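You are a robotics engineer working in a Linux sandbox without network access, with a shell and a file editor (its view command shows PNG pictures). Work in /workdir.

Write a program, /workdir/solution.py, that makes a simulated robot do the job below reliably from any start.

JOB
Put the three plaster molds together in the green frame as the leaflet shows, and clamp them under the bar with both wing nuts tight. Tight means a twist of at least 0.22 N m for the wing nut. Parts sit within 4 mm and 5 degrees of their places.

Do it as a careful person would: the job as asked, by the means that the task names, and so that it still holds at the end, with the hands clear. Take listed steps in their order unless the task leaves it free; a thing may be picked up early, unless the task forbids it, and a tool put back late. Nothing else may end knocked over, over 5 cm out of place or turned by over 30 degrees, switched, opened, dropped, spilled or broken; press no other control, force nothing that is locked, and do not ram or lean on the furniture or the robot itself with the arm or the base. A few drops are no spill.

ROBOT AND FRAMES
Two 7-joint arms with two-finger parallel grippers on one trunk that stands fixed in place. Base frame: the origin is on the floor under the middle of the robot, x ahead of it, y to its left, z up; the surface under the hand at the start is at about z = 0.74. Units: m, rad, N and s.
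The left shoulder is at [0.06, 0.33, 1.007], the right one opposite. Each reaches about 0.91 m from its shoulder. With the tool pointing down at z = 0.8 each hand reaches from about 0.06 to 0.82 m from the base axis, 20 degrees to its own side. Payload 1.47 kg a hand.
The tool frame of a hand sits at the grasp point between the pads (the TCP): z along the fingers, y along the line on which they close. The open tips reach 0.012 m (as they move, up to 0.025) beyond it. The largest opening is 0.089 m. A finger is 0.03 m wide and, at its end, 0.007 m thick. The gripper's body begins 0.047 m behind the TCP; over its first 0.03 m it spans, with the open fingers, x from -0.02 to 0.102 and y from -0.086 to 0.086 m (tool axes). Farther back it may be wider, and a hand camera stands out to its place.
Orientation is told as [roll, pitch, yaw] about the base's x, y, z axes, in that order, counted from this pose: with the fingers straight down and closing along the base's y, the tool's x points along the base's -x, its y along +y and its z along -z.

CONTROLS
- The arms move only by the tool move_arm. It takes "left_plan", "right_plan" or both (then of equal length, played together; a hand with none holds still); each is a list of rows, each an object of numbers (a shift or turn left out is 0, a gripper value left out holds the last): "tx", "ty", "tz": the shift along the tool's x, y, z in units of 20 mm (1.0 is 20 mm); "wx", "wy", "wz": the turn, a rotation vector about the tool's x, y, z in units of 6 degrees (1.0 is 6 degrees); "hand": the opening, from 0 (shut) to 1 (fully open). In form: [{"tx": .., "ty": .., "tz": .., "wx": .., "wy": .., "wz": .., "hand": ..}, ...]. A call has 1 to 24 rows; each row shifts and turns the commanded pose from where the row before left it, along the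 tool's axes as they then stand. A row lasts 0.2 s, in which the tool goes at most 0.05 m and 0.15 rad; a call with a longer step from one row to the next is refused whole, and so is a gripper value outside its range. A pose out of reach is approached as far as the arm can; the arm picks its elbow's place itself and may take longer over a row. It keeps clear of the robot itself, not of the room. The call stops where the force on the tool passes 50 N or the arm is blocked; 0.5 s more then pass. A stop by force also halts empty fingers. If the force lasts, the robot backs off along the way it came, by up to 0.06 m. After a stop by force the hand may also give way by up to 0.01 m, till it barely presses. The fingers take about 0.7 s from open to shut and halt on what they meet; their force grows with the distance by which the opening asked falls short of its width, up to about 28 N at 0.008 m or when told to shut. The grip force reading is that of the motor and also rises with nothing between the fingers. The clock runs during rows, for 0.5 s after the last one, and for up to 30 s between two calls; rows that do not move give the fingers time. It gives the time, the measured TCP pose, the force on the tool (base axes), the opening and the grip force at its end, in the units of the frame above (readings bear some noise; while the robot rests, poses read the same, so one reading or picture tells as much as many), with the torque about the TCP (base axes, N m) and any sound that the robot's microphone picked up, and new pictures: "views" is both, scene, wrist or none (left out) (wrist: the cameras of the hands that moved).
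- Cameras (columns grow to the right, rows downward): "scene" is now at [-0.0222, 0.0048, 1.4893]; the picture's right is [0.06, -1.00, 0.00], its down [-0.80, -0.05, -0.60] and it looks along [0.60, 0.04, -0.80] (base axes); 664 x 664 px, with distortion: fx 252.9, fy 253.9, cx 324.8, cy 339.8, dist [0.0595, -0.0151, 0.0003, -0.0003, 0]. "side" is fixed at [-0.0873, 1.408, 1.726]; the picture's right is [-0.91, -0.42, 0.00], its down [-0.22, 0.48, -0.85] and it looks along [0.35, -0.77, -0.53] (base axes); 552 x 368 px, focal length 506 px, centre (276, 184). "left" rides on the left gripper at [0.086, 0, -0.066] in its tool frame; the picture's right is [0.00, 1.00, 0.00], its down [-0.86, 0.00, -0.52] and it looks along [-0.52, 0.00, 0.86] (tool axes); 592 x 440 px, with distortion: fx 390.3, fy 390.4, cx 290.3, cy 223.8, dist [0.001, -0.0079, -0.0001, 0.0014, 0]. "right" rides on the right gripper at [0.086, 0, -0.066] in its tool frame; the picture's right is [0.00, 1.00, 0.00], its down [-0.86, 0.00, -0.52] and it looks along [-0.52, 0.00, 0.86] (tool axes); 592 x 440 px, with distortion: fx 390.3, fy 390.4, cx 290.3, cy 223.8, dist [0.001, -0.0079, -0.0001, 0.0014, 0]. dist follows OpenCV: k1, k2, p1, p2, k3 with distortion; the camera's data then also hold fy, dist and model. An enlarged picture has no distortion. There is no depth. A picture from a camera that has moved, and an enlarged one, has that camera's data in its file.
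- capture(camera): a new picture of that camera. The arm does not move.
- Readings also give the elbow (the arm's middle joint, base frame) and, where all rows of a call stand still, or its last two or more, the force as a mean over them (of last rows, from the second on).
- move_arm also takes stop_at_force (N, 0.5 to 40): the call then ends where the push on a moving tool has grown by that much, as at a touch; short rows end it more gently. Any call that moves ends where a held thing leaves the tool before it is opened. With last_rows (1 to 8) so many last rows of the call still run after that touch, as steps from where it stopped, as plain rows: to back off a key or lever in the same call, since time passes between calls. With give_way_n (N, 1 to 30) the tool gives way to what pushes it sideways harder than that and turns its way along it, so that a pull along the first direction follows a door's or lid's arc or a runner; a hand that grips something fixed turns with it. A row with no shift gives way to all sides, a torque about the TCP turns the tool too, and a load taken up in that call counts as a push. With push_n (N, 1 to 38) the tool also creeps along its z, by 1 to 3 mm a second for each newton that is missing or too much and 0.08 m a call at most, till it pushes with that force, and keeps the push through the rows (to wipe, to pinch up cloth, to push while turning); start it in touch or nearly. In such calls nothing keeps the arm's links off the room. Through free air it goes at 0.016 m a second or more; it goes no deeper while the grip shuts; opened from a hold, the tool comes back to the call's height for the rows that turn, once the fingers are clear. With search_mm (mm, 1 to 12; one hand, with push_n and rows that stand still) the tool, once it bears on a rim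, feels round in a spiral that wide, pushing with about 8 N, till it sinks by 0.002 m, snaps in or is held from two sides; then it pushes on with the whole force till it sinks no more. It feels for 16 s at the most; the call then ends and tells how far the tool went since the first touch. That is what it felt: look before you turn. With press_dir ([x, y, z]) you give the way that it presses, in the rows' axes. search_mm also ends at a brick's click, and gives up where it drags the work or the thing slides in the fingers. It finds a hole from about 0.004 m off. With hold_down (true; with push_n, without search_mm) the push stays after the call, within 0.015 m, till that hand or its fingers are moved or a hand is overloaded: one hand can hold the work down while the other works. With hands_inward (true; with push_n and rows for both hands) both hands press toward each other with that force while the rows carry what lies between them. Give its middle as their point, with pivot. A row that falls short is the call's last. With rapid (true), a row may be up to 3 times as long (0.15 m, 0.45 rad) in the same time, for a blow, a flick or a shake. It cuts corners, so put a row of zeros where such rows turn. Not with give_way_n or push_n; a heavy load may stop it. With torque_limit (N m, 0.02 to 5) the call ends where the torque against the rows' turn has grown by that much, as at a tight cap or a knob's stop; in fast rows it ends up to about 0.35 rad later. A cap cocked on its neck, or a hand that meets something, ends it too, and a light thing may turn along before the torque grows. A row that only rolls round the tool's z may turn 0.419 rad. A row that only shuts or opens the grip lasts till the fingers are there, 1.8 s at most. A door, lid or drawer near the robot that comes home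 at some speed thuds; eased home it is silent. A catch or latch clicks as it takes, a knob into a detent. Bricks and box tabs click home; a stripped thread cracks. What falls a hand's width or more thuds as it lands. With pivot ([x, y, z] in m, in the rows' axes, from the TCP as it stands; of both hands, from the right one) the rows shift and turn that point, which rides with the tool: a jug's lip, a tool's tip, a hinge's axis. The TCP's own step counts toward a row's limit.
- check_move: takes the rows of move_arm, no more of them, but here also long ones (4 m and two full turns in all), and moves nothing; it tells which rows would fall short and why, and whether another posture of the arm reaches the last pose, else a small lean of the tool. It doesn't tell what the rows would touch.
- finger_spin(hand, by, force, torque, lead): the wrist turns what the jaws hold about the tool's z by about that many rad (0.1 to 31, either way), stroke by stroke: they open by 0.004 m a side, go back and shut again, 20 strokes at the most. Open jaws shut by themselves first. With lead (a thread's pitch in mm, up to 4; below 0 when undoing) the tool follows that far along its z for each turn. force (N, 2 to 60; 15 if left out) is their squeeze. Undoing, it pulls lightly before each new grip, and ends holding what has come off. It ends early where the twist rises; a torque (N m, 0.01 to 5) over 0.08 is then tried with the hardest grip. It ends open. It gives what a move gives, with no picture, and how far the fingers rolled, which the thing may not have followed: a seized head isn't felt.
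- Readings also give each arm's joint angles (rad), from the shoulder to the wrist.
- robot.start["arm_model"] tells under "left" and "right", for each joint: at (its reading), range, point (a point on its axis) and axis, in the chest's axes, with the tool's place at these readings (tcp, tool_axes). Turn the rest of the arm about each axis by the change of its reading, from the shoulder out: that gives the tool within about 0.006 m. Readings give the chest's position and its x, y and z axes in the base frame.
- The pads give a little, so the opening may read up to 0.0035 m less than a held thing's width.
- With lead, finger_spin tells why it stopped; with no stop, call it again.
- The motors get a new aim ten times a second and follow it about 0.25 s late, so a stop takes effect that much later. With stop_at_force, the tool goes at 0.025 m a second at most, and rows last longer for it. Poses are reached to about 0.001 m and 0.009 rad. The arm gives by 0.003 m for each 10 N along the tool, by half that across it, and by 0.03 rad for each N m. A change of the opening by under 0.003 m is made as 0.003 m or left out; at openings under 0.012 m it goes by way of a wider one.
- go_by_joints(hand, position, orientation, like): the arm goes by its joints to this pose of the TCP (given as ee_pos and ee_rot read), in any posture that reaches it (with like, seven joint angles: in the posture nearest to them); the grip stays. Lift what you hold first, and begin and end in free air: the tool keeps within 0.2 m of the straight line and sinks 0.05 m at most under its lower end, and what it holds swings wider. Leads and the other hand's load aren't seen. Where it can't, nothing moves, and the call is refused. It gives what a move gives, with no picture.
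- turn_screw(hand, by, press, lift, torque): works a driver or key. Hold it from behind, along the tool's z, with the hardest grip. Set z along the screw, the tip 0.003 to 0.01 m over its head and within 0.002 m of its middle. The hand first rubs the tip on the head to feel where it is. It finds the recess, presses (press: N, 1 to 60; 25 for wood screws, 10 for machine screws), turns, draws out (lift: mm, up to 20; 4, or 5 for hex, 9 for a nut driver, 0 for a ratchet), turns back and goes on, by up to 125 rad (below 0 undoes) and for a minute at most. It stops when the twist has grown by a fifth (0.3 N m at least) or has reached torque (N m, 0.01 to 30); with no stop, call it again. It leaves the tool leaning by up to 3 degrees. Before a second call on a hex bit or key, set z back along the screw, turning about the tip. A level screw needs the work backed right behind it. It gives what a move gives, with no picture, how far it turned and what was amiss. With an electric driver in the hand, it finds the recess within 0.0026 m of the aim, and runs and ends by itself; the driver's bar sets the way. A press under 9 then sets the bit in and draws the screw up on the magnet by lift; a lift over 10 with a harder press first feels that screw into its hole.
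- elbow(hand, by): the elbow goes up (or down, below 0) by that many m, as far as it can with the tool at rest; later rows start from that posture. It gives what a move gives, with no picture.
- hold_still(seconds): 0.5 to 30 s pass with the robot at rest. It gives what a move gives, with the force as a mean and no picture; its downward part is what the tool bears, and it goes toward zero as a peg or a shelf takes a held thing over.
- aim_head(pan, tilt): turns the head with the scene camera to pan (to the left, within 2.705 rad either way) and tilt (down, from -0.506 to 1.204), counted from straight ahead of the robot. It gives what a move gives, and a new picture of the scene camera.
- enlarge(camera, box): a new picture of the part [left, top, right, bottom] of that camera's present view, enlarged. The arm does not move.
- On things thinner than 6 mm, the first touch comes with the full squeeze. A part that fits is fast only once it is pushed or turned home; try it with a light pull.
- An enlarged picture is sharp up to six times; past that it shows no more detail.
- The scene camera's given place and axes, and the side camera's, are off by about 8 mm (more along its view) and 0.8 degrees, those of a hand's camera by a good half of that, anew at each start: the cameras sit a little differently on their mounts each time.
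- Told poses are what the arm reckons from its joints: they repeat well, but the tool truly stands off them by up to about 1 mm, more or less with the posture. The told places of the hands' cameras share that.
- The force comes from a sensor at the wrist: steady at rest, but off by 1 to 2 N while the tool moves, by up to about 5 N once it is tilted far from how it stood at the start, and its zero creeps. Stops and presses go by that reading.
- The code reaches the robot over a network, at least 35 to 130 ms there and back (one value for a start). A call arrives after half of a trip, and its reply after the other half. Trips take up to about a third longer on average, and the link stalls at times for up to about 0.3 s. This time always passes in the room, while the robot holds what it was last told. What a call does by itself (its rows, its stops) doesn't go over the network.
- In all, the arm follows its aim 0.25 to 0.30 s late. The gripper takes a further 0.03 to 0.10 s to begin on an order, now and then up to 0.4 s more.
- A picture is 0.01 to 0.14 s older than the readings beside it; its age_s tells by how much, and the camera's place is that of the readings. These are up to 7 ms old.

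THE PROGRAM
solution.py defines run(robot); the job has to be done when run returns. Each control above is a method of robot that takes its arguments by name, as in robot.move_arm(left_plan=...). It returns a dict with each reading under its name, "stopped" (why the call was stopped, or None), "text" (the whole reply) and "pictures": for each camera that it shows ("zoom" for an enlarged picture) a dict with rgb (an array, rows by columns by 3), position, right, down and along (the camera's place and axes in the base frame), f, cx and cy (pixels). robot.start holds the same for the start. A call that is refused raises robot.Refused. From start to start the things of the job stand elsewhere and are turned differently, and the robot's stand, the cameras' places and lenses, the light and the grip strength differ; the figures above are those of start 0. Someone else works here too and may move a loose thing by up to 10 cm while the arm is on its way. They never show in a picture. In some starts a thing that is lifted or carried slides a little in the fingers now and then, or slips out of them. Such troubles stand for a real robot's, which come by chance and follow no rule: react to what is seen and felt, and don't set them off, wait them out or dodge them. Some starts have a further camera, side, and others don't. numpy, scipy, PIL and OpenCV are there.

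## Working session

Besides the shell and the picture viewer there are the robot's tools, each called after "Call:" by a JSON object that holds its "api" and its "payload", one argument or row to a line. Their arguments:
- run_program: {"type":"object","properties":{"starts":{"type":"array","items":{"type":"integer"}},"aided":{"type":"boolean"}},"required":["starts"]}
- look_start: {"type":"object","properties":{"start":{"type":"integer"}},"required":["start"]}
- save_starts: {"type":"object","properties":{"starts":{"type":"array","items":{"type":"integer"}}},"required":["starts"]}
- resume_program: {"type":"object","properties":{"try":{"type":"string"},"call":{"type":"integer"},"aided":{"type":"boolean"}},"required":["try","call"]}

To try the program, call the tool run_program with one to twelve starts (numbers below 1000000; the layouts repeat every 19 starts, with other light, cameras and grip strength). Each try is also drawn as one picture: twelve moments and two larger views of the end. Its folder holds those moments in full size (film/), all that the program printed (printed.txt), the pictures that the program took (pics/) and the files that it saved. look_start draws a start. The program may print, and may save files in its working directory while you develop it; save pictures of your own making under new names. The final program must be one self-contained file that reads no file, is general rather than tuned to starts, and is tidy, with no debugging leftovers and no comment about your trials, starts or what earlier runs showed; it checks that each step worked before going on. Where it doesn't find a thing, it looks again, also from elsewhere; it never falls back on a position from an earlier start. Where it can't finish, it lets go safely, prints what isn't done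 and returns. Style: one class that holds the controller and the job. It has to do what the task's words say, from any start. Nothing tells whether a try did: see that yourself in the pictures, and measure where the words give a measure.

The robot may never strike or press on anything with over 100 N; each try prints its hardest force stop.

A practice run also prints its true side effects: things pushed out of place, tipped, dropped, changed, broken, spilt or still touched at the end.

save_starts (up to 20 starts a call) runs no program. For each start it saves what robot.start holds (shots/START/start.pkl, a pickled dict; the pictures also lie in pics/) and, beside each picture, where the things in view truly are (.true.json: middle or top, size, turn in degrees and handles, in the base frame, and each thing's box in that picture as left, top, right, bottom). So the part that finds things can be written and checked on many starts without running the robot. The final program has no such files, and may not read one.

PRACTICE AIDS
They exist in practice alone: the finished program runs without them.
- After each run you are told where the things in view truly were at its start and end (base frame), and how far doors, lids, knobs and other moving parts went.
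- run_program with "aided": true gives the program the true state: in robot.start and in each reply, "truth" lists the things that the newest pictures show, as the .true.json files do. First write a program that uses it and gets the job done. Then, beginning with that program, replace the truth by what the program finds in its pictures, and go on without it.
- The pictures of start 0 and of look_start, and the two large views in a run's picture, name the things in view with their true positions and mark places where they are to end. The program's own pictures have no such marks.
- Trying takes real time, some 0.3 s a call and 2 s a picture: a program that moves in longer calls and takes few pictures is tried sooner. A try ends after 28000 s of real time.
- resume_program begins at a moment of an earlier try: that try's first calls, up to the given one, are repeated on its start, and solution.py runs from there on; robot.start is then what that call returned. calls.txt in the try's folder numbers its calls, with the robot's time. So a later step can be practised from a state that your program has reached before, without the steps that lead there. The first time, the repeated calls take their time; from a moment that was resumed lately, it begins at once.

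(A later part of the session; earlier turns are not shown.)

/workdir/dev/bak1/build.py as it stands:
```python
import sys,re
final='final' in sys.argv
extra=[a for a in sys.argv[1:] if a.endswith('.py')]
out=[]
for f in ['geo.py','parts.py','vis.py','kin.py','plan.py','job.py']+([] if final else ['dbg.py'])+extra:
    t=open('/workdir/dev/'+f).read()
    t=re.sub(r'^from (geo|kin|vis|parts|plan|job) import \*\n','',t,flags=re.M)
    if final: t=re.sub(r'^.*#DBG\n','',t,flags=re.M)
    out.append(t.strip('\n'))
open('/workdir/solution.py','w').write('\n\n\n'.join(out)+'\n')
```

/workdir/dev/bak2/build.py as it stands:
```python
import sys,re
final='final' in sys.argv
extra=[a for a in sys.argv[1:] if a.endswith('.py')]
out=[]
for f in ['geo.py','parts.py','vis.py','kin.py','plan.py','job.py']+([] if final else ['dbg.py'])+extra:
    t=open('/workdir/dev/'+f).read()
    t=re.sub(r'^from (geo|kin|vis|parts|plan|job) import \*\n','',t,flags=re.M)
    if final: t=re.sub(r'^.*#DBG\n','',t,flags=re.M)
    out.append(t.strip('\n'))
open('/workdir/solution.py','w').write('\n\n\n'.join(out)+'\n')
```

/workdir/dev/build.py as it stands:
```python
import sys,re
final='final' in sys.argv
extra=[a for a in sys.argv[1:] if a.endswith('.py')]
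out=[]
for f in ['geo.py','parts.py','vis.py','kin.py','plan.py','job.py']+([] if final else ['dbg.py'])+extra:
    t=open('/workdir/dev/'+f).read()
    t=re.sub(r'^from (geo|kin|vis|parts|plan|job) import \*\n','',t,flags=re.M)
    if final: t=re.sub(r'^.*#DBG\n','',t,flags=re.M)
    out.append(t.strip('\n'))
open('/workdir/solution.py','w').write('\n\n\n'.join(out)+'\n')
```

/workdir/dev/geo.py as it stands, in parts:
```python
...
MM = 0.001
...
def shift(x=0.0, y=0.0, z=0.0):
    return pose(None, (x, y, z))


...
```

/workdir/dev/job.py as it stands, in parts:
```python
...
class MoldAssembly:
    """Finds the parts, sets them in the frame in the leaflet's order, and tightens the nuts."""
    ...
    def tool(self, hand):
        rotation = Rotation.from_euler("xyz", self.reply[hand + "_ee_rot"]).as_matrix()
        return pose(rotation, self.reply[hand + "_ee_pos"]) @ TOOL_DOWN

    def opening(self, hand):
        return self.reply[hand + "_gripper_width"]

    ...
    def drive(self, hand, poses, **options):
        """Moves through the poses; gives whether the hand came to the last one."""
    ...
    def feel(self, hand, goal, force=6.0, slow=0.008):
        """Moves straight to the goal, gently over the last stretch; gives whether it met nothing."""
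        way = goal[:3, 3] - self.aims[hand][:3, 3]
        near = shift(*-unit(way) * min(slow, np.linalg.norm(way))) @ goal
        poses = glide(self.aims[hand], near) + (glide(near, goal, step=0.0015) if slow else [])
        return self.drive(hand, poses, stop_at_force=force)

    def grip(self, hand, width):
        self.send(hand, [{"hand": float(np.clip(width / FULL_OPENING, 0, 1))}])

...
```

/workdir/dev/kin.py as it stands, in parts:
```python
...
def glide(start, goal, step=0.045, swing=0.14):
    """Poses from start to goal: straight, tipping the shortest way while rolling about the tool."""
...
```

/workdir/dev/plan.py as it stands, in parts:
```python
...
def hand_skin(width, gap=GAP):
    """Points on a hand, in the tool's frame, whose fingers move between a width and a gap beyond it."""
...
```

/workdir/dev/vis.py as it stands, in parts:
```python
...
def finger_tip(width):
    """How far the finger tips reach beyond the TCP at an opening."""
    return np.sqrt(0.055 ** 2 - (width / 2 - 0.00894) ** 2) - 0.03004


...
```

```bash
cd /workdir/dev; cat plan.py | sed -n 200,400p; cat parts.py
```

```text
GRASPS = {"foot": block_grasps((52, 84, 22), {0: 0, 1: 5, 2: 1}),
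          "collar": block_grasps((52, 84, 24), {0: 0, 1: 5, 2: 1}),
          "half": block_grasps((52, 43, 66), {0: 0, 1: 1.5, 2: 3}),
          "bar": block_grasps((60, 44, 18), {1: 0, 2: 1}),
          "nut": nut_grasps()}


# ---------------------------------------------------------------- planning

EASY = 7.0


def lean_of(tools):
    return np.degrees(np.arccos(-tools[..., 2, 2].clip(-1, 1)))


def lean_cost(tools):
    return np.where((lean_of(tools) < 68) & (np.abs(tools[..., 2, 1]) < 0.6), lean_of(tools) / 30, np.inf)


def crowding(site, tools, width):
    """The cost of the hand's coming near to things at the tool poses; infinite where it would touch."""
    points = carried(tools, hand_skin(width))
    depth = depth_in(site.tight, points)
    near = np.maximum(depth_in(site.easy, points), depth)
    askew = (depth < 0) & (np.abs(tools[:, 2, 1]) > 0.05)
    for distance in (0.02, 0.045):
        later = depth_in(site.tight, carried(backed_off(tools[askew], distance), hand_skin(width)))
        depth[askew] = np.maximum(depth[askew], later)
    return np.where(depth < -0.7 * MM, 1.5 * np.clip(near / (5 * MM) + 0.7, 0, 1), np.inf)


def straining(site, chain, tools):
    """The cost of an arm's reaching the tool poses and rising from them; infinite where it can't."""
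    both = np.r_[tools, shift(z=0.07) @ tools @ shift(z=-0.02)]
    joints, room = postures(chain, both)
    _, points, jacobians = forward(chain, joints)
    forearm = points[:, 4, :, None] + jacobians[:, 3:, 4, None] * np.array([0.0, 0.08, 0.16])
    tool_out, wrist_out = np.sign(chain.points[0, 1]) * np.array([both[:, 1, 3], points[:, 4, 1]])
    own_side = np.minimum(tool_out, wrist_out) > -0.22
    off_trunk = points[:, 4, 0] > np.interp(wrist_out, (-0.1, 0.05, 0.2, 0.3), (0.23, 0.16, 0.14, 0.1))
    room = np.where(own_side & off_trunk & (depth_in(site.far, forearm) < -0.07), room, -1).reshape(2, -1).min(0)
    return np.where(room > 0, 2 * (1 - room / 0.4).clip(0), np.inf)


def effort(site, chains, tools, holds):
    """The costs of the holds (grasps by a hand) at their tool poses."""
    cost = lean_cost(tools)
    for missed in site.misses:
        gaps = np.linalg.norm(tools[:, :3] - missed[:3], axis=1)
        cost += 1.5 * (gaps < (0.3, 0.3, 0.3, 0.03)).all(1)
    for width in {hold.width for hold in holds}:
        some = np.isfinite(cost) & (np.array([hold.width for hold in holds]) == width)
        cost[some] += crowding(site, tools[some], width)
    for hand, chain in chains.items():
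        some = np.isfinite(cost) & np.array([hold.hand == hand for hold in holds], bool)
        if some.any():
            cost[some] += straining(site, chain, tools[some])
    return cost


def holds_at(site, chains, place, holds):
    """The holds that work on a thing at a place, with the effort added to their costs, best first."""
    costs = effort(site, chains, place @ np.array([hold.tool for hold in holds]), holds) if holds else []
    found = [Record(**dict(vars(hold), cost=hold.cost + cost, origin=hold))
             for hold, cost in zip(holds, costs) if cost < np.inf]
    return sorted(found, key=lambda hold: hold.cost)


def by_either_hand(grasps):
    return [Record(hand=hand, **vars(grasp)) for grasp in grasps for hand in SIDE]


def best_move(site, chains, holds, targets, extras, limit=np.inf):
    """The cheapest hold and target, with a cost under the limit; None if there is none."""
    if not holds:
        return None
    tools = (np.array(targets)[:, None] @ np.array([hold.tool for hold in holds])).reshape(-1, 4, 4)
    known = np.add.outer(extras, [hold.cost for hold in holds]).ravel()
    least, best = known + lean_cost(tools), None
    for some in np.array_split(np.argsort(least), len(least) // 120 + 1)[:50]:
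        if least[some[0]] >= limit:
            break
        costs = known[some] + effort(site, chains, tools[some], [holds[k % len(holds)] for k in some])
        if costs.min() < limit:
            limit, (target, hold) = costs.min(), divmod(some[costs.argmin()], len(holds))
            best = Record(cost=limit, hold=holds[hold], target=targets[target], final=False)
    return best


def free_spots(site, item):
    """Places on the bare board with room for a thing, and their costs: roomy and near ones cost less."""
    bare = cv2.distanceTransform((site.top == round((BOARD - TABLE) / MM)).astype(np.uint8), cv2.DIST_L2, 3)
    x, y = np.mgrid[0:CELLS[0]:5, 0:CELLS[1]:5].reshape(2, -1)
    room = bare[x, y] * MM - min(np.linalg.norm(item.body.high[:2]), 0.045)
    places, spots = np.c_[x, y][room > 0] * MM + ORIGIN[:2], []
    cost = 2 * (1 - room[room > 0] / 0.04).clip(0) + np.linalg.norm(places - item.pose[:2, 3], axis=1)
    while len(spots) < 30 and cost.size and cost.min() < np.inf:
        spots.append((places[cost.argmin()], cost.min()))
        cost[np.linalg.norm(places - spots[-1][0], axis=1) < 0.06] = np.inf
    return spots


def few_of(holds, count, degrees):
    """The best holds that differ in hand, or by so much in direction."""
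    kept = []
    for hold in sorted(holds, key=lambda hold: hold.cost):
        if all(hold.hand != other.hand or apart(hold.tool, other.tool)[1] > degrees for other in kept):
            kept.append(hold)
        if len(kept) == count:
            break
    return kept


BARE = make_site([])


def on_bare_table(item, rest, holds):
    return holds_at(BARE, {}, set_on(item.body, rest, 0.5, 0.0, TABLE), holds)


def lay_down(site, chains, spots, item, holds, rest, slants, onward, limit):
    """The best move to a spot where a thing, let go at one of the slants, comes to a rest from which
    one of the onward holds (None: no matter) can take it. Its by() plans it anew for another hold."""
    places = np.array([set_on(item.body, turn("z", yaw) @ rest, *spot, BOARD)
                       for spot, _ in spots for yaw in range(0, 360, 20)]).reshape(-1, 4, 4)
    costs = np.repeat([cost for _, cost in spots], 18)
    costs[depth_in(site.easy, carried(places, item.body.points)) > MM] = np.inf
    if onward is not None:
        some = costs < limit
        costs[some] += np.min([hold.cost + effort(site, chains, places[some] @ hold.tool, [hold] * some.sum())
                               for hold in onward], axis=0)
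    best, some = None, costs < limit
    for slant in slants if some.any() else ():
        usable = [hold.origin for hold in few_of(on_bare_table(item, rest @ turn("x", slant), holds), 20, 3)]
        targets = [set_on(item.body, pose(place[:3, :3]) @ turn("x", slant), *place[:2, 3], BOARD)
                   for place in places[some]]
        move = best_move(site, chains, usable, targets, costs[some] + (slant / 22) ** 2, limit)
        if move:
            best, limit = move, move.cost
            best.rest = set_on(item.body, pose(move.target[:3, :3]) @ turn("x", -slant), *move.target[:2, 3], BOARD)
            best.by = lambda hold: lay_down(site, chains, spots, item, [hold], rest, slants, onward, np.inf)
    return best


def ways_to_lie(kind):
    """The rests that a kind is laid down on, from upright to upside down, each with its slants."""
    if kind == "nut":
        return [[(np.eye(4), (0, 18, -18, 24, -24, 29, -29, 34, -34))], [(turn("x", a), (0,)) for a in (97.5, -97.5)]]
    rests = ([(0, 0)], [(90, 0), (-90, 0), (0, 90), (0, -90)], [(180, 0)])
    return [[(turn("xy", rest), (0,)) for rest in tier] for tier in rests]


def move_to_goal(site, chains, item, holds, goals):
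    """The best move by one of the holds straight to one of the goals that nothing lies on."""
    ways = np.array([2 * apart(item.pose, goal)[0] for goal in goals])
    ways[depth_in(site.top, carried(goals, 0.7 * item.body.corners)) > 0.005] = np.inf
    best = best_move(site, chains, [hold for hold in holds if hold.final], goals, ways)
    if best:
        best.final = True
    return best


def move_on(site, chains, spots, item, holds, goals):
    """The best move by one of the holds: to a goal, or else to a spot from where the thing can get there."""
    best = move_to_goal(site, chains, item, holds, goals)
    if not holds or (best and best.cost < EASY):
        return best
    final = by_either_hand(grasp for grasp in GRASPS[item.kind] if grasp.final)
    onward = [hold for goal in goals for hold in holds_at(site, chains, goal, final)]
    for tier in ways_to_lie(item.kind):
        for rest, slants in tier:
            usable = few_of(on_bare_table(item, rest, onward), 6, 12)
            if usable:
                best = lay_down(site, chains, spots, item, holds, rest, slants, usable,
                                best.cost - 1 if best else np.inf) or best
        if best:
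            break
        onward = [Record(**dict(vars(hold), cost=hold.cost + (slant / 22) ** 2))
                  for rest, slants in tier for slant in slants
                  for hold in on_bare_table(item, rest @ turn("x", slant), by_either_hand(GRASPS[item.kind]))]
    return best


def move_aside(site, chains, spots, item, holds):
    """The best move that takes a thing to one of the spots, lying much as it does."""
    upwards = item.pose[2, :3]
    rests = [rest for tier in ways_to_lie(item.kind) for rest, _ in tier if rest[2, :3] @ upwards > 0.8]
    moves = [lay_down(site, chains, spots, item, holds, rest, (0,), None, np.inf)
             for rest in rests + [pose(item.pose[:3, :3])] * (item.kind == "nut")]
    return min(filter(None, moves), key=lambda move: move.cost, default=None)
from geo import *
# ---------------------------------------------------------------- the things

TABLE, BOARD = 0.740, 0.752
FLOORS = BOARD + np.array([-12, 0, 10, 27, 89, 113, 131]) * MM
POCKETS, STUDS = (-88, 0, 88), (-150, 150)


def frame_shape():
    low, high = plate(334.6, 110.4, 0.8), plate(334.8, 110.8, 10)
    solids, rims = [np.r_[low - (0, 0, 0.8), high]], []
    for x in POCKETS:
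        for s in (-1, 1):
            solids.append(block(x + 27.5 * s, x + 30.5 * s, -46.5, 46.5, 0, 15))
            solids.append(block(x - 30.5, x + 30.5, 43.25 * s, 46.5 * s, 0, 15))
        rims += [closed(plate(55, 86.5, 10, x)), closed(plate(55, 86.5, 15, x))[::-1],
                 closed(plate(61, 93, 15, x)), closed(plate(61, 93, 10, x))[::-1]]
    solids += [np.r_[ring(4, 0, x, 8), ring(4, 139, x, 8)] for x in STUDS]
    lines = cage(low, high) + [closed(ring(3, 139, x, 8)) for x in STUDS]
    return shape(solids, lines, [(x, 4, 20, 4, 137) for x in STUDS], 4, rims)


def bar_shape():
    low, high = plate(336, 44, -9), plate(336, 44, 9)
    holes = [ring(13.5, 9, x) for x in POCKETS] + [ring(5, 9, x, 12) for x in STUDS]
    return shape([np.r_[low, high]], cage(low, high) + [closed(hole) for hole in holes], step=4)


def dished(height, side):
    """Solids and edges of a mold block with the tenons' recess in its top (1) or bottom (-1)."""
    z = side * height / 2
    back, face = plate(52, 84, -z), plate(52, 84, z)
    rim, floor = plate(41, 73, z), plate(38, 70, z - 5 * side)
    walls = [np.vstack([loop[[i - 1, i]] for loop in (back, face, rim, floor)]) for i in range(4)]
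    return walls + [np.r_[back, plate(52, 84, z - 5 * side)]], cage(back, face) + cage(rim, floor)


def foot_shape():
    return shape(*dished(22, 1))


def collar_shape():
    solids, lines = dished(24, -1)
    return shape(solids, lines + [closed(ring(13, 12)), closed(ring(8, -7))])


def half_shape():
    """A mold half: the cavity faces -y, its neck is up, the ridge is at +x."""
    cavity = [(10, -33), (14.5, -24), (16, -15), (15.6, -5), (7, 19.6), (8, 33)]
    outline = np.array([[-20, -21], [-26, -21], [-26, 21], [26, 21], [26, -21], [23.8, -21],
                        [21.5, -23.3], [20, -21]], float)
    ends = [np.c_[outline, np.full(len(outline), z)] for z in (-28, 28)]
    solids = [block(-26, 26, -5, 21, -28, 28)]
    lines = ends + [np.array([ends[0][i], ends[1][i]]) for i in (1, 2, 3, 4, 6)]
    for s, bore in ((-1, cavity[0][0]), (1, cavity[-1][0])):
        root, tip = rect(-20, 20, -21, 15, 28 * s), rect(-18.5, 18.5, -21, 13.5, 33 * s)
        mouth = ring(bore, 33 * s, 0, 16)[:9] - (0, 21, 0)
        lines += [root[[1, 2, 3, 0]], np.r_[mouth[:1], tip[[1, 2, 3, 0]], mouth[::-1]]]
        lines += [np.array(pair) for pair in zip(root, tip)]
        lines.append(np.array([[s * r, -21, z] for r, z in cavity]))
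        solids.append(block(16 * s, 26 * s, -21, 21, -28, 28))
        solids.append(np.r_[rect(-20, 20, bore - 21, 15, 27 * s), rect(-18.5, 18.5, bore - 21, 13.5, 33 * s)])
        solids += [np.r_[rect(e * bore, e * 20, -21, 15, 28 * s), rect(e * bore, e * 18.5, -21, 13.5, 33 * s)]
                   for e in (-1, 1)]
    return shape(solids, lines)


def nut_shape():
    """A wing nut; its origin is 12 mm over its base."""
    wing = [(8.7, -9.3), (14.9, -7.8), (23, 2.4), (21.8, 10.8), (14, 11.1), (7.3, 0.2)]
    solids = [np.r_[ring(9.5, -12, 0, 12), ring(8.1, 0.2, 0, 12)]]
    lines = [closed(ring(r, z, 0, 14)) for r, z in ((9.5, -12), (8.1, 0.2), (4.85, 0.2), (4.85, -12))]
    for s in (-1, 1):
        faces = [np.array([[s * x, y, z] for x, z in wing]) for y in (-1.65, 1.65)]
        solids.append(np.vstack(faces))
        lines += faces
    return shape(solids, lines, [(0, 9.5, -12, 8.1, 0.2)], 1.5)


def board_shape():
    """The board, and the table's front edge before it."""
    low, high = plate(780, 330, -12), plate(780, 330, 0)
    return shape([np.r_[low, high]], cage(low, high) + [rect(-390, 390, -205, 0, -12)[:2]], step=8)


def leaflet_shape():
    """The leaflet leans back (+y) on its wedge."""
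    face = np.array([[-213, 0, 0], [213, 0, 0], [213, 160, 256], [-213, 160, 256]], float)
    wedge = np.r_[rect(-205, 205, 2, 190, 0), [[-205, 95, 150], [205, 95, 150]]]
    return shape([np.r_[face, face + (0, 2, -1)], wedge], [closed(face)], step=8)


def kind_of(body, tint, count, rests=((0, 0),), usual=1, twin=True):
    """A kind of thing. Its rests are turns about its x and y, the usual ones first; a twin looks
    the same half a turn on."""
    return Record(body=body, tint=tint, count=count, rests=[turn("xy", rest) for rest in rests], usual=usual,
                  spins=[turn("z", a) for a in ((0, 180) if twin else (0,))])


ON_ANY_FACE = ((0, 0), (180, 0), (90, 0), (0, 90), (-90, 0), (0, -90))
KINDS = {"frame": kind_of(frame_shape(), "green", 1),
         "board": kind_of(board_shape(), None, 1),
         "leaflet": kind_of(leaflet_shape(), "pale", 1, twin=False),
         "bar": kind_of(bar_shape(), "yellow", 1),
         "foot": kind_of(foot_shape(), "pale", 3, ON_ANY_FACE[:4]),
         "half": kind_of(half_shape(), "pale", 6, ON_ANY_FACE, twin=False),
         "collar": kind_of(collar_shape(), "pink", 3, ON_ANY_FACE[:4]),
         "nut": kind_of(nut_shape(), "pale", 2, ((0, 0), (119, 0), (97.5, 11.5), (97.5, -11.5), (180, 0)), 4)}


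def thing(kind, place):
    """A thing of the scene, with the slot that it fills, the riders that sit fast on it, the pose that
    a close study last gave, and for a nut on its stud the hold that turns it and its level."""
    return Record(kind=kind, body=KINDS[kind].body, pose=place, slot=None, riders=[], studied=None,
                  hold=None, level=None)


def set_pose(item, place):
    for rider in item.riders:
        rider.pose = place @ inverse(item.pose) @ rider.pose
    item.pose = place


def but(items, *left_out):
    return [item for item in items if not any(item is other for other in left_out)]


def lowest(body, place):
    return moved(place, body.corners)[:, 2].min()


def set_on(body, rotation, x, y, z):
    """The pose of a body, so turned, that stands at (x, y) on a surface of height z."""
    return shift(x, y, z - lowest(body, rotation)) @ rotation


def slots(kind, xs, y, z, yaw=0):
    return kind, [shift(x * MM, y * MM, z * MM) @ turn("z", yaw) for x in xs]


STEPS = {"feet": slots("foot", POCKETS, 0, 21),
         "far halves": slots("half", POCKETS, 21, 60),
         "near halves": slots("half", POCKETS, -21, 60, 180),
         "collars": slots("collar", POCKETS, 0, 101),
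         "bar": slots("bar", (0,), 0, 122),
         "wing nuts": slots("nut", STUDS, 0, 150)}
```

```bash
cd /workdir/dev; cat geo.py | sed -n 1,110p; cat dbg.py; cat warm_test.py; cat mkwarm.py
```

```text
"""Sets three plaster molds in their frame and clamps them under the bar with two wing nuts.

The things are found by fitting edge models to the pictures of the hands' cameras. Each move is planned
over a relief of the scene, felt home with the force sensor, and checked in a new picture.
"""
from functools import lru_cache
from itertools import product
from types import SimpleNamespace as Record

import cv2
import numpy as np
from numpy.lib.stride_tricks import sliding_window_view
from scipy.spatial import ConvexHull
from scipy.spatial.transform import Rotation

MM = 0.001
UP = np.array([0.0, 0.0, 1.0])


# ---------------------------------------------------------------- poses

def pose(rot=None, pos=(0.0, 0.0, 0.0)):
    """The 4 x 4 pose of a rotation matrix and a position."""
    out = np.eye(4)
    if rot is not None:
        out[:3, :3] = rot
    out[:3, 3] = pos
    return out


def turn(axis, degrees):
    return pose(Rotation.from_euler(axis, degrees, degrees=True).as_matrix())


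def shift(x=0.0, y=0.0, z=0.0):
    return pose(None, (x, y, z))


def inverse(a):
    return pose(a[:3, :3].T, -a[:3, :3].T @ a[:3, 3])


def moved(a, points):
    return points @ a[:3, :3].T + a[:3, 3]


def from_twist(v):
    return pose(Rotation.from_rotvec(v[3:]).as_matrix(), v[:3])


def to_twist(a):
    return np.r_[a[:3, 3], Rotation.from_matrix(a[:3, :3]).as_rotvec()]


def nudged(place, step):
    """A pose shifted, and turned about its own origin, by a step in the base's axes."""
    return pose(Rotation.from_rotvec(step[3:]).as_matrix() @ place[:3, :3], place[:3, 3] + step[:3])


def offset_of(place, guess):
    spin = Rotation.from_matrix(place[:3, :3] @ guess[:3, :3].T).as_rotvec()
    return np.r_[place[:3, 3] - guess[:3, 3], spin]


def apart(a, b):
    """Distance (m) and angle (degrees) between two poses."""
    v = to_twist(inverse(a) @ b)
    return np.linalg.norm(v[:3]), np.degrees(np.linalg.norm(v[3:]))


def heading(a, axis=0):
    """The yaw (degrees) of one of a pose's axes."""
    return np.degrees(np.arctan2(a[1, axis], a[0, axis]))


def unit(v):
    return v / (np.linalg.norm(v, axis=-1, keepdims=True) + 1e-12)


# ---------------------------------------------------------------- shapes (given in mm)

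def rect(x0, x1, y0, y1, z):
    return np.array([[x0, y0, z], [x1, y0, z], [x1, y1, z], [x0, y1, z]], float)


def plate(wide, deep, z, x=0.0):
    return rect(x - wide / 2, x + wide / 2, -deep / 2, deep / 2, z)


def ring(radius, z, x=0.0, count=20):
    a = np.arange(count) * 2 * np.pi / count
    return np.c_[x + radius * np.cos(a), radius * np.sin(a), np.full(count, z)]


def block(x0, x1, y0, y1, z0, z1):
    return np.r_[rect(x0, x1, y0, y1, z0), rect(x0, x1, y0, y1, z1)]


def closed(loop):
    return np.r_[loop, loop[:1]]


def cage(low, high):
    """The edges of the prism between two loops."""
    return [closed(low), closed(high)] + [np.array(pair) for pair in zip(low, high)]


def along_lines(lines, step):
    """Evenly spaced points on polylines, and the lines' directions there."""
    points, tangents = [np.zeros((0, 3))], [np.zeros((0, 3))]
_log = open("log.txt", "w")
_n = [0]
def LOG(*a): print(*a, file=_log, flush=True)
def show(t, rated=True):
    r = getattr(t, "rating", None) if rated else None
    return "%s %s yaw %.1f tilt %.1f" % (t.kind, (t.pose[:3, 3] * 1000).round(1).tolist(), heading(t.pose), np.degrees(np.arccos(np.clip(t.pose[2, 2], -1, 1)))) + (" R%.2f/%.2f/%.2f" % (r.edges, r.colour, r.length) if r else "")
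def SAVE(view, scene):
    import pickle
    _n[0] += 1
    im = np.clip(view.image, 0, 255).astype(np.uint8).copy()
    for t in scene:
        for u in edges_in(view, t, scene)[1]:
            cv2.circle(im, (int(u[0] * 16), int(u[1] * 16)), 12, (255, 0, 0), -1, cv2.LINE_AA, 4)
    cv2.imwrite("g%03d.jpg" % _n[0], im[..., ::-1], [1, 88])
    pickle.dump((view.told, view.pose, view.fingers[0].pose, [(t.kind, t.pose) for t in scene]), open("g%03d.pkl" % _n[0], "wb"))
    LOG("  saved g%03d" % _n[0])
def STATE(m):
    LOG("END t", m.reply["t"])
    LOG("STATE", repr(({h: x.round(6).tolist() for h, x in m.mounts.items()}, [(t.kind, t.pose.round(6).tolist()) for t in m.scene])))
np.set_printoptions(suppress=True, linewidth=200)

def run(robot):
    m = MoldAssembly(robot)
    m.mounts = {h: np.array(x) for h, x in {'left': [[0.999976, 0.006935, -0.000277, -0.005923], [-0.006933, 0.999954, 0.006605, -0.003279], [0.000323, -0.006603, 0.999978, 0.003357], [0.0, 0.0, 0.0, 1.0]], 'right': [[0.999996, 0.000161, -0.002791, 0.005471], [-0.000158, 0.999999, 0.001061, 0.001634], [0.002791, -0.00106, 0.999996, 0.000999], [0.0, 0.0, 0.0, 1.0]]}.items()}
    m.scene = [thing(k, np.array(p)) for k, p in [('frame', [[-0.000919, 1.0, 2e-06, 0.559356], [-1.0, -0.000919, 1e-06, 0.051403], [1e-06, -2e-06, 1.0, 0.752003], [0.0, 0.0, 0.0, 1.0]]), ('board', [[-0.001509, 0.999999, -0.0, 0.500989], [-0.999999, -0.001509, -1e-06, 0.052288], [-1e-06, 0.0, 1.0, 0.752], [0.0, 0.0, 0.0, 1.0]]), ('leaflet', [[0.230398, 0.973096, -0.0, 0.741767], [-0.973096, 0.230398, 0.0, 0.044645], [0.0, -0.0, 1.0, 0.741], [0.0, 0.0, 0.0, 1.0]]), ('bar', [[-0.001393, 0.999999, 0.0, 0.440679], [-0.999999, -0.001393, -0.0, 0.051302], [-0.0, -0.0, 1.0, 0.761], [0.0, 0.0, 0.0, 1.0]]), ('collar', [[-0.005551, -0.999985, 0.0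, 0.560184], [0.999985, -0.005551, 0.0, -0.036568], [-0.0, 0.0, 1.0, 0.852999], [0.0, 0.0, 0.0, 1.0]]), ('collar', [[-0.000114, -1.0, 0.0, 0.560719], [1.0, -0.000114, -0.0, 0.05192], [0.0, 0.0, 1.0, 0.853], [0.0, 0.0, 0.0, 1.0]]), ('collar', [[0.004589, 0.997682, -0.067891, 0.557484], [-0.999989, 0.004668, 0.001002, 0.139826], [0.001317, 0.067886, 0.997692, 0.855858], [0.0, 0.0, 0.0, 1.0]]), ('foot', [[-0.001182, -0.999999, 1e-06, 0.559673], [0.999999, -0.001182, 1e-06, -0.037268], [-1e-06, 1e-06, 1.0, 0.773001], [0.0, 0.0, 0.0, 1.0]]), ('foot', [[-0.001964, -0.999998, 2e-06, 0.559431], [0.999998, -0.001964, 1e-06, 0.051024], [-1e-06, 2e-06, 1.0, 0.773002], [0.0, 0.0, 0.0, 1.0]]), ('half', [[-0.007056, -0.999975, 1e-06, 0.538193], [0.999975, -0.007056, 0.0, 0.051538], [-0.0, 1e-06, 1.0, 0.811996], [0.0, 0.0, 0.0, 1.0]]), ('foot', [[-0.00197, 0.999998, 2e-06, 0.559722], [-0.999998, -0.00197, 1e-06, 0.139083], [1e-06, -2e-06, 1.0, 0.773003], [0.0, 0.0, 0.0, 1.0]]), ('half', [[-0.000948, -1.0, 1e-06, 0.538397], [1.0, -0.000948, 0.0, -0.037765], [-0.0, 1e-06, 1.0, 0.811996], [0.0, 0.0, 0.0, 1.0]]), ('half', [[0.001805, 0.999998, 1e-06, 0.580743], [-0.999998, 0.001805, 0.0, -0.037335], [0.0, -1e-06, 1.0, 0.811996], [0.0, 0.0, 0.0, 1.0]]), ('half', [[0.00679, 0.999977, 1e-06, 0.580752], [-0.999977, 0.00679, -0.0, 0.051238], [-0.0, -1e-06, 1.0, 0.811995], [0.0, 0.0, 0.0, 1.0]]), ('half', [[0.002252, 0.999997, 0.0, 0.580701], [-0.999997, 0.002252, -0.0, 0.13961], [-0.0, -0.0, 1.0, 0.811999], [0.0, 0.0, 0.0, 1.0]]), ('half', [[0.001959, -0.999998, 0.0, 0.54032], [0.999998, 0.001959, 0.0, 0.138916], [-0.0, 0.0, 1.0, 0.812], [0.0, 0.0, 0.0, 1.0]]), ('nut', [[-0.065568, 0.483766, 0.872738, 0.351472], [0.997848, 0.031788, 0.057347, 0.041711], [-0.0, 0.87462, -0.48481, 0.759181], [0.0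, 0.0, 0.0, 1.0]]), ('nut', [[0.377335, 0.448971, 0.809965, 0.368665], [0.926077, -0.182936, -0.330025, -0.053675], [-0.0, 0.87462, -0.48481, 0.759181], [0.0, 0.0, 0.0, 1.0]])]]
    m.frame, m.board = m.scene[:2]
    m.busy, m.seen = 'right', len(m.scene)
    m.take_stock()
    try:
        m.assemble()
        m.tighten()
    except Exception:
        import traceback; LOG(traceback.format_exc()); print("failed")
    m.park()
    STATE(m)
"""mkwarm.py RUN gNNN hand: writes warm_test.py, which restores the program's beliefs at that glance."""
import sys,pickle
run,g,hand=sys.argv[1:4]
mounts=eval([l for l in open(run+'/log.txt') if l.startswith('STATE')][0][6:])[0]
th=[(k,p.round(6).tolist()) for k,p in pickle.load(open(f'{run}/{g}.pkl','rb'))[3]]
open('warm_test.py','w').write(f'''
def run(robot):
    m = MoldAssembly(robot)
    m.mounts = {{h: np.array(x) for h, x in {mounts!r}.items()}}
    m.scene = [thing(k, np.array(p)) for k, p in {th!r}]
    m.frame, m.board = m.scene[:2]; m.anchor = m.frame.pose
    m.busy, m.seen = {hand!r}, len(m.scene)
    m.take_stock()
    try:
        m.assemble()
        m.tighten()
    except Exception:
        import traceback; LOG(traceback.format_exc()); print("failed")
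    m.park()
    STATE(m)
''')
```

```bash
cd /workdir/dev; cat > probe_test.py <<'E'
def run(robot):
    m = MoldAssembly(robot)
    h = "left"
    start = m.tool(h)
    print(start.round(3), m.opening(h))
    for dx in (0, -0.002):
        m.drive(h, [shift(dx) @ start])
        ok = m.feel(h, shift(dx, 0, -0.026) @ start, 3.0, 0.026)
        print("down", dx, ok, (1000 * (m.tool(h) - start)[:3, 3]).round(1), np.round(m.reply[h + "_contact_force"], 1))
        m.drive(h, glide(m.aims[h], start))
    home = shift(-0.025, -0.146 - start[1, 3], 0) @ start
    m.drive(h, glide(m.aims[h], home))
    for w in (0.02, 0.054, 0.066, 0.088):
        m.grip(h, w)
        for back in (105, 90, 80, 70, 60, 45):
            z = 0.865 - back * MM + finger_tip(w)
            a = shift(0.469 - w / 2 - 0.052 - home[0, 3], 0, z - home[2, 3]) @ home
            m.drive(h, glide(m.aims[h], shift(a[0, 3] - m.aims[h][0, 3]) @ m.aims[h]))
            m.drive(h, glide(m.aims[h], a))
            ok = m.feel(h, shift(0.047) @ a, 2.5, 0.047)
            pts = hand_skin(w, 0.0)
            model = pts[pts[:, 2] > finger_tip(w) - back * MM][:, 1].max()
            print("w", w, round(m.opening(h), 4), "back", back, ok, "extent %.1f model %.1f" % (1000 * (0.469 - m.tool(h)[0, 3]), 1000 * model), np.round(m.reply[h + "_contact_force"], 1))
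            m.drive(h, glide(m.aims[h], a))
        m.drive(h, glide(m.aims[h], shift(-0.02) @ m.aims[h]))
E
python build.py probe_test.py
```

```text
(no output)
```

Call:
{"api": "resume_program", "payload": {
  "try": "038_start108",
  "call": 353
}}

```text
start 108: the program ran to its end; ended at 985 s after 115 calls; force stops 0; side effects: none; picture: runs/039_start108/film.png
truly, at the start (base frame, m): mold foot middle [0.63, 0.321, 0.76], turned -148.0 degrees; mold half middle [0.593, 0.196, 0.785], turned -70.0 degrees; mold half middle [0.513, -0.288, 0.785], turned 76.0 degrees; mold collar middle [0.562, -0.419, 0.764], turned 79.0 degrees; mold foot middle [0.45, 0.285, 0.763], turned -90.0 degrees; mold half middle [0.449, 0.19, 0.785], turned -90.0 degrees; mold half middle [0.437, -0.292, 0.785], turned 147.0 degrees; mold collar middle [0.449, -0.418, 0.764], turned 128.0 degrees; mold foot middle [0.31, 0.3, 0.763], turned 154.0 degrees; mold half middle [0.315, 0.185, 0.785], turned -63.0 degrees; mold half middle [0.299, -0.305, 0.785], turned 26.0 degrees; mold collar middle [0.352, -0.445, 0.763], turned 1.0 degrees; clamp bar middle [0.39, -0.05, 0.761], turned -90.0 degrees; wing nut middle [0.292, -0.021, 0.759], turned 41.0 degrees; wing nut middle [0.328, -0.111, 0.759], turned -5.0 degrees; mold frame middle [0.51, -0.05, 0.821], turned -90.0 degrees
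truly, at the end (base frame, m): mold foot middle [0.511, 0.038, 0.773], turned 90.0 degrees; mold half middle [0.531, 0.038, 0.812], turned -90.0 degrees; mold half middle [0.492, -0.138, 0.812], turned 90.0 degrees; mold collar middle [0.512, -0.138, 0.853], turned 90.0 degrees; mold foot middle [0.511, -0.05, 0.773], turned -90.0 degrees; mold half middle [0.531, -0.051, 0.812], turned -90.0 degrees; mold half middle [0.531, -0.138, 0.812], turned -90.0 degrees; mold collar middle [0.512, -0.051, 0.853], turned -90.0 degrees; mold foot middle [0.511, -0.138, 0.773], turned -90.0 degrees; mold half middle [0.492, 0.039, 0.812], turned 90.0 degrees; mold half middle [0.492, -0.051, 0.812], turned 90.0 degrees; mold collar middle [0.512, 0.038, 0.853], turned -90.0 degrees; clamp bar middle [0.396, 0.044, 0.761], turned -89.0 degrees; wing nut middle [0.358, 0.19, 0.76], turned 89.0 degrees; wing nut middle [0.501, 0.19, 0.759], turned 93.0 degrees; mold board middle [0.45, -0.05, 0.746], turned -90.0 degrees
[[ 0.01  -1.    -0.002  0.396]
 [-1.    -0.01  -0.002 -0.042]
 [ 0.002  0.002 -1.     0.82 ]
 [ 0.     0.     0.     1.   ]] 0.0545
down 0 False [ 0.5 -0.5 -4.8] [-0.8  0.9  0.2]
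down -0.002 True [ -1.9   0.6 -24.9] [-0.3  0.9 -0.5]
w 0.02 0.0192 back 105 False extent 60.8 model 53.0 [-1.5  0.9 -0.2]
w 0.02 0.0192 back 90 False extent 59.7 model 53.0 [-1.7  0.7  0. ]
w 0.02 0.0192 back 80 False extent 60.0 model 53.0 [-1.2  0.5  0.1]
w 0.02 0.0192 back 70 False extent 59.3 model 41.0 [-1.2  0.6  0.1]
w 0.02 0.0197 back 60 False extent 47.2 model 34.8 [-0.3  0.6  0.1]
w 0.02 0.0197 back 45 False extent 26.9 model 22.5 [-0.5  0.9  0.2]
w 0.054 0.0545 back 105 False extent 75.0 model 68.0 [-0.8  0.9 -0.2]
w 0.054 0.0545 back 90 False extent 73.7 model 68.0 [-1.1  0.9 -0.2]
w 0.054 0.0545 back 80 False extent 73.0 model 64.7 [-1.   0.6 -0.1]
w 0.054 0.0545 back 70 False extent 68.8 model 58.0 [-1.8  1.4  1.3]
w 0.054 0.0545 back 60 False extent 59.6 model 51.8 [-1.3  1.1  0.3]
w 0.054 0.0545 back 45 False extent 43.2 model 39.5 [-2.   1.3  1.4]
w 0.066 0.0665 back 105 False extent 78.8 model 74.0 [-1.2  0.8 -0.3]
w 0.066 0.0665 back 90 False extent 77.2 model 74.0 [-1.6  0.9 -0.1]
w 0.066 0.0665 back 80 False extent 76.9 model 70.7 [-1.1  0.8 -0.1]
w 0.066 0.0665 back 70 False extent 73.2 model 64.0 [-1.2  1.3 -0.1]
w 0.066 0.0665 back 60 False extent 64.1 model 57.8 [-1.2  1.4  0.2]
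w 0.066 0.0665 back 45 False extent 49.9 model 45.5 [-1.1  1.1  0.2]
w 0.088 0.0883 back 105 False extent 85.9 model 85.0 [-0.3  0.9 -0.5]
w 0.088 0.0883 back 90 False extent 84.8 model 85.0 [-1.1  1.3 -0.1]
w 0.088 0.0883 back 80 False extent 82.9 model 81.7 [-1.2  0.4 -0.2]
w 0.088 0.0883 back 70 False extent 79.7 model 75.0 [-1.6  1.   0.7]
w 0.088 0.0883 back 60 False extent 74.8 model 68.8 [-1.1  1.   0. ]
w 0.088 0.0883 back 45 False extent 61.8 model 56.5 [-1.3  1.   0.3]
```

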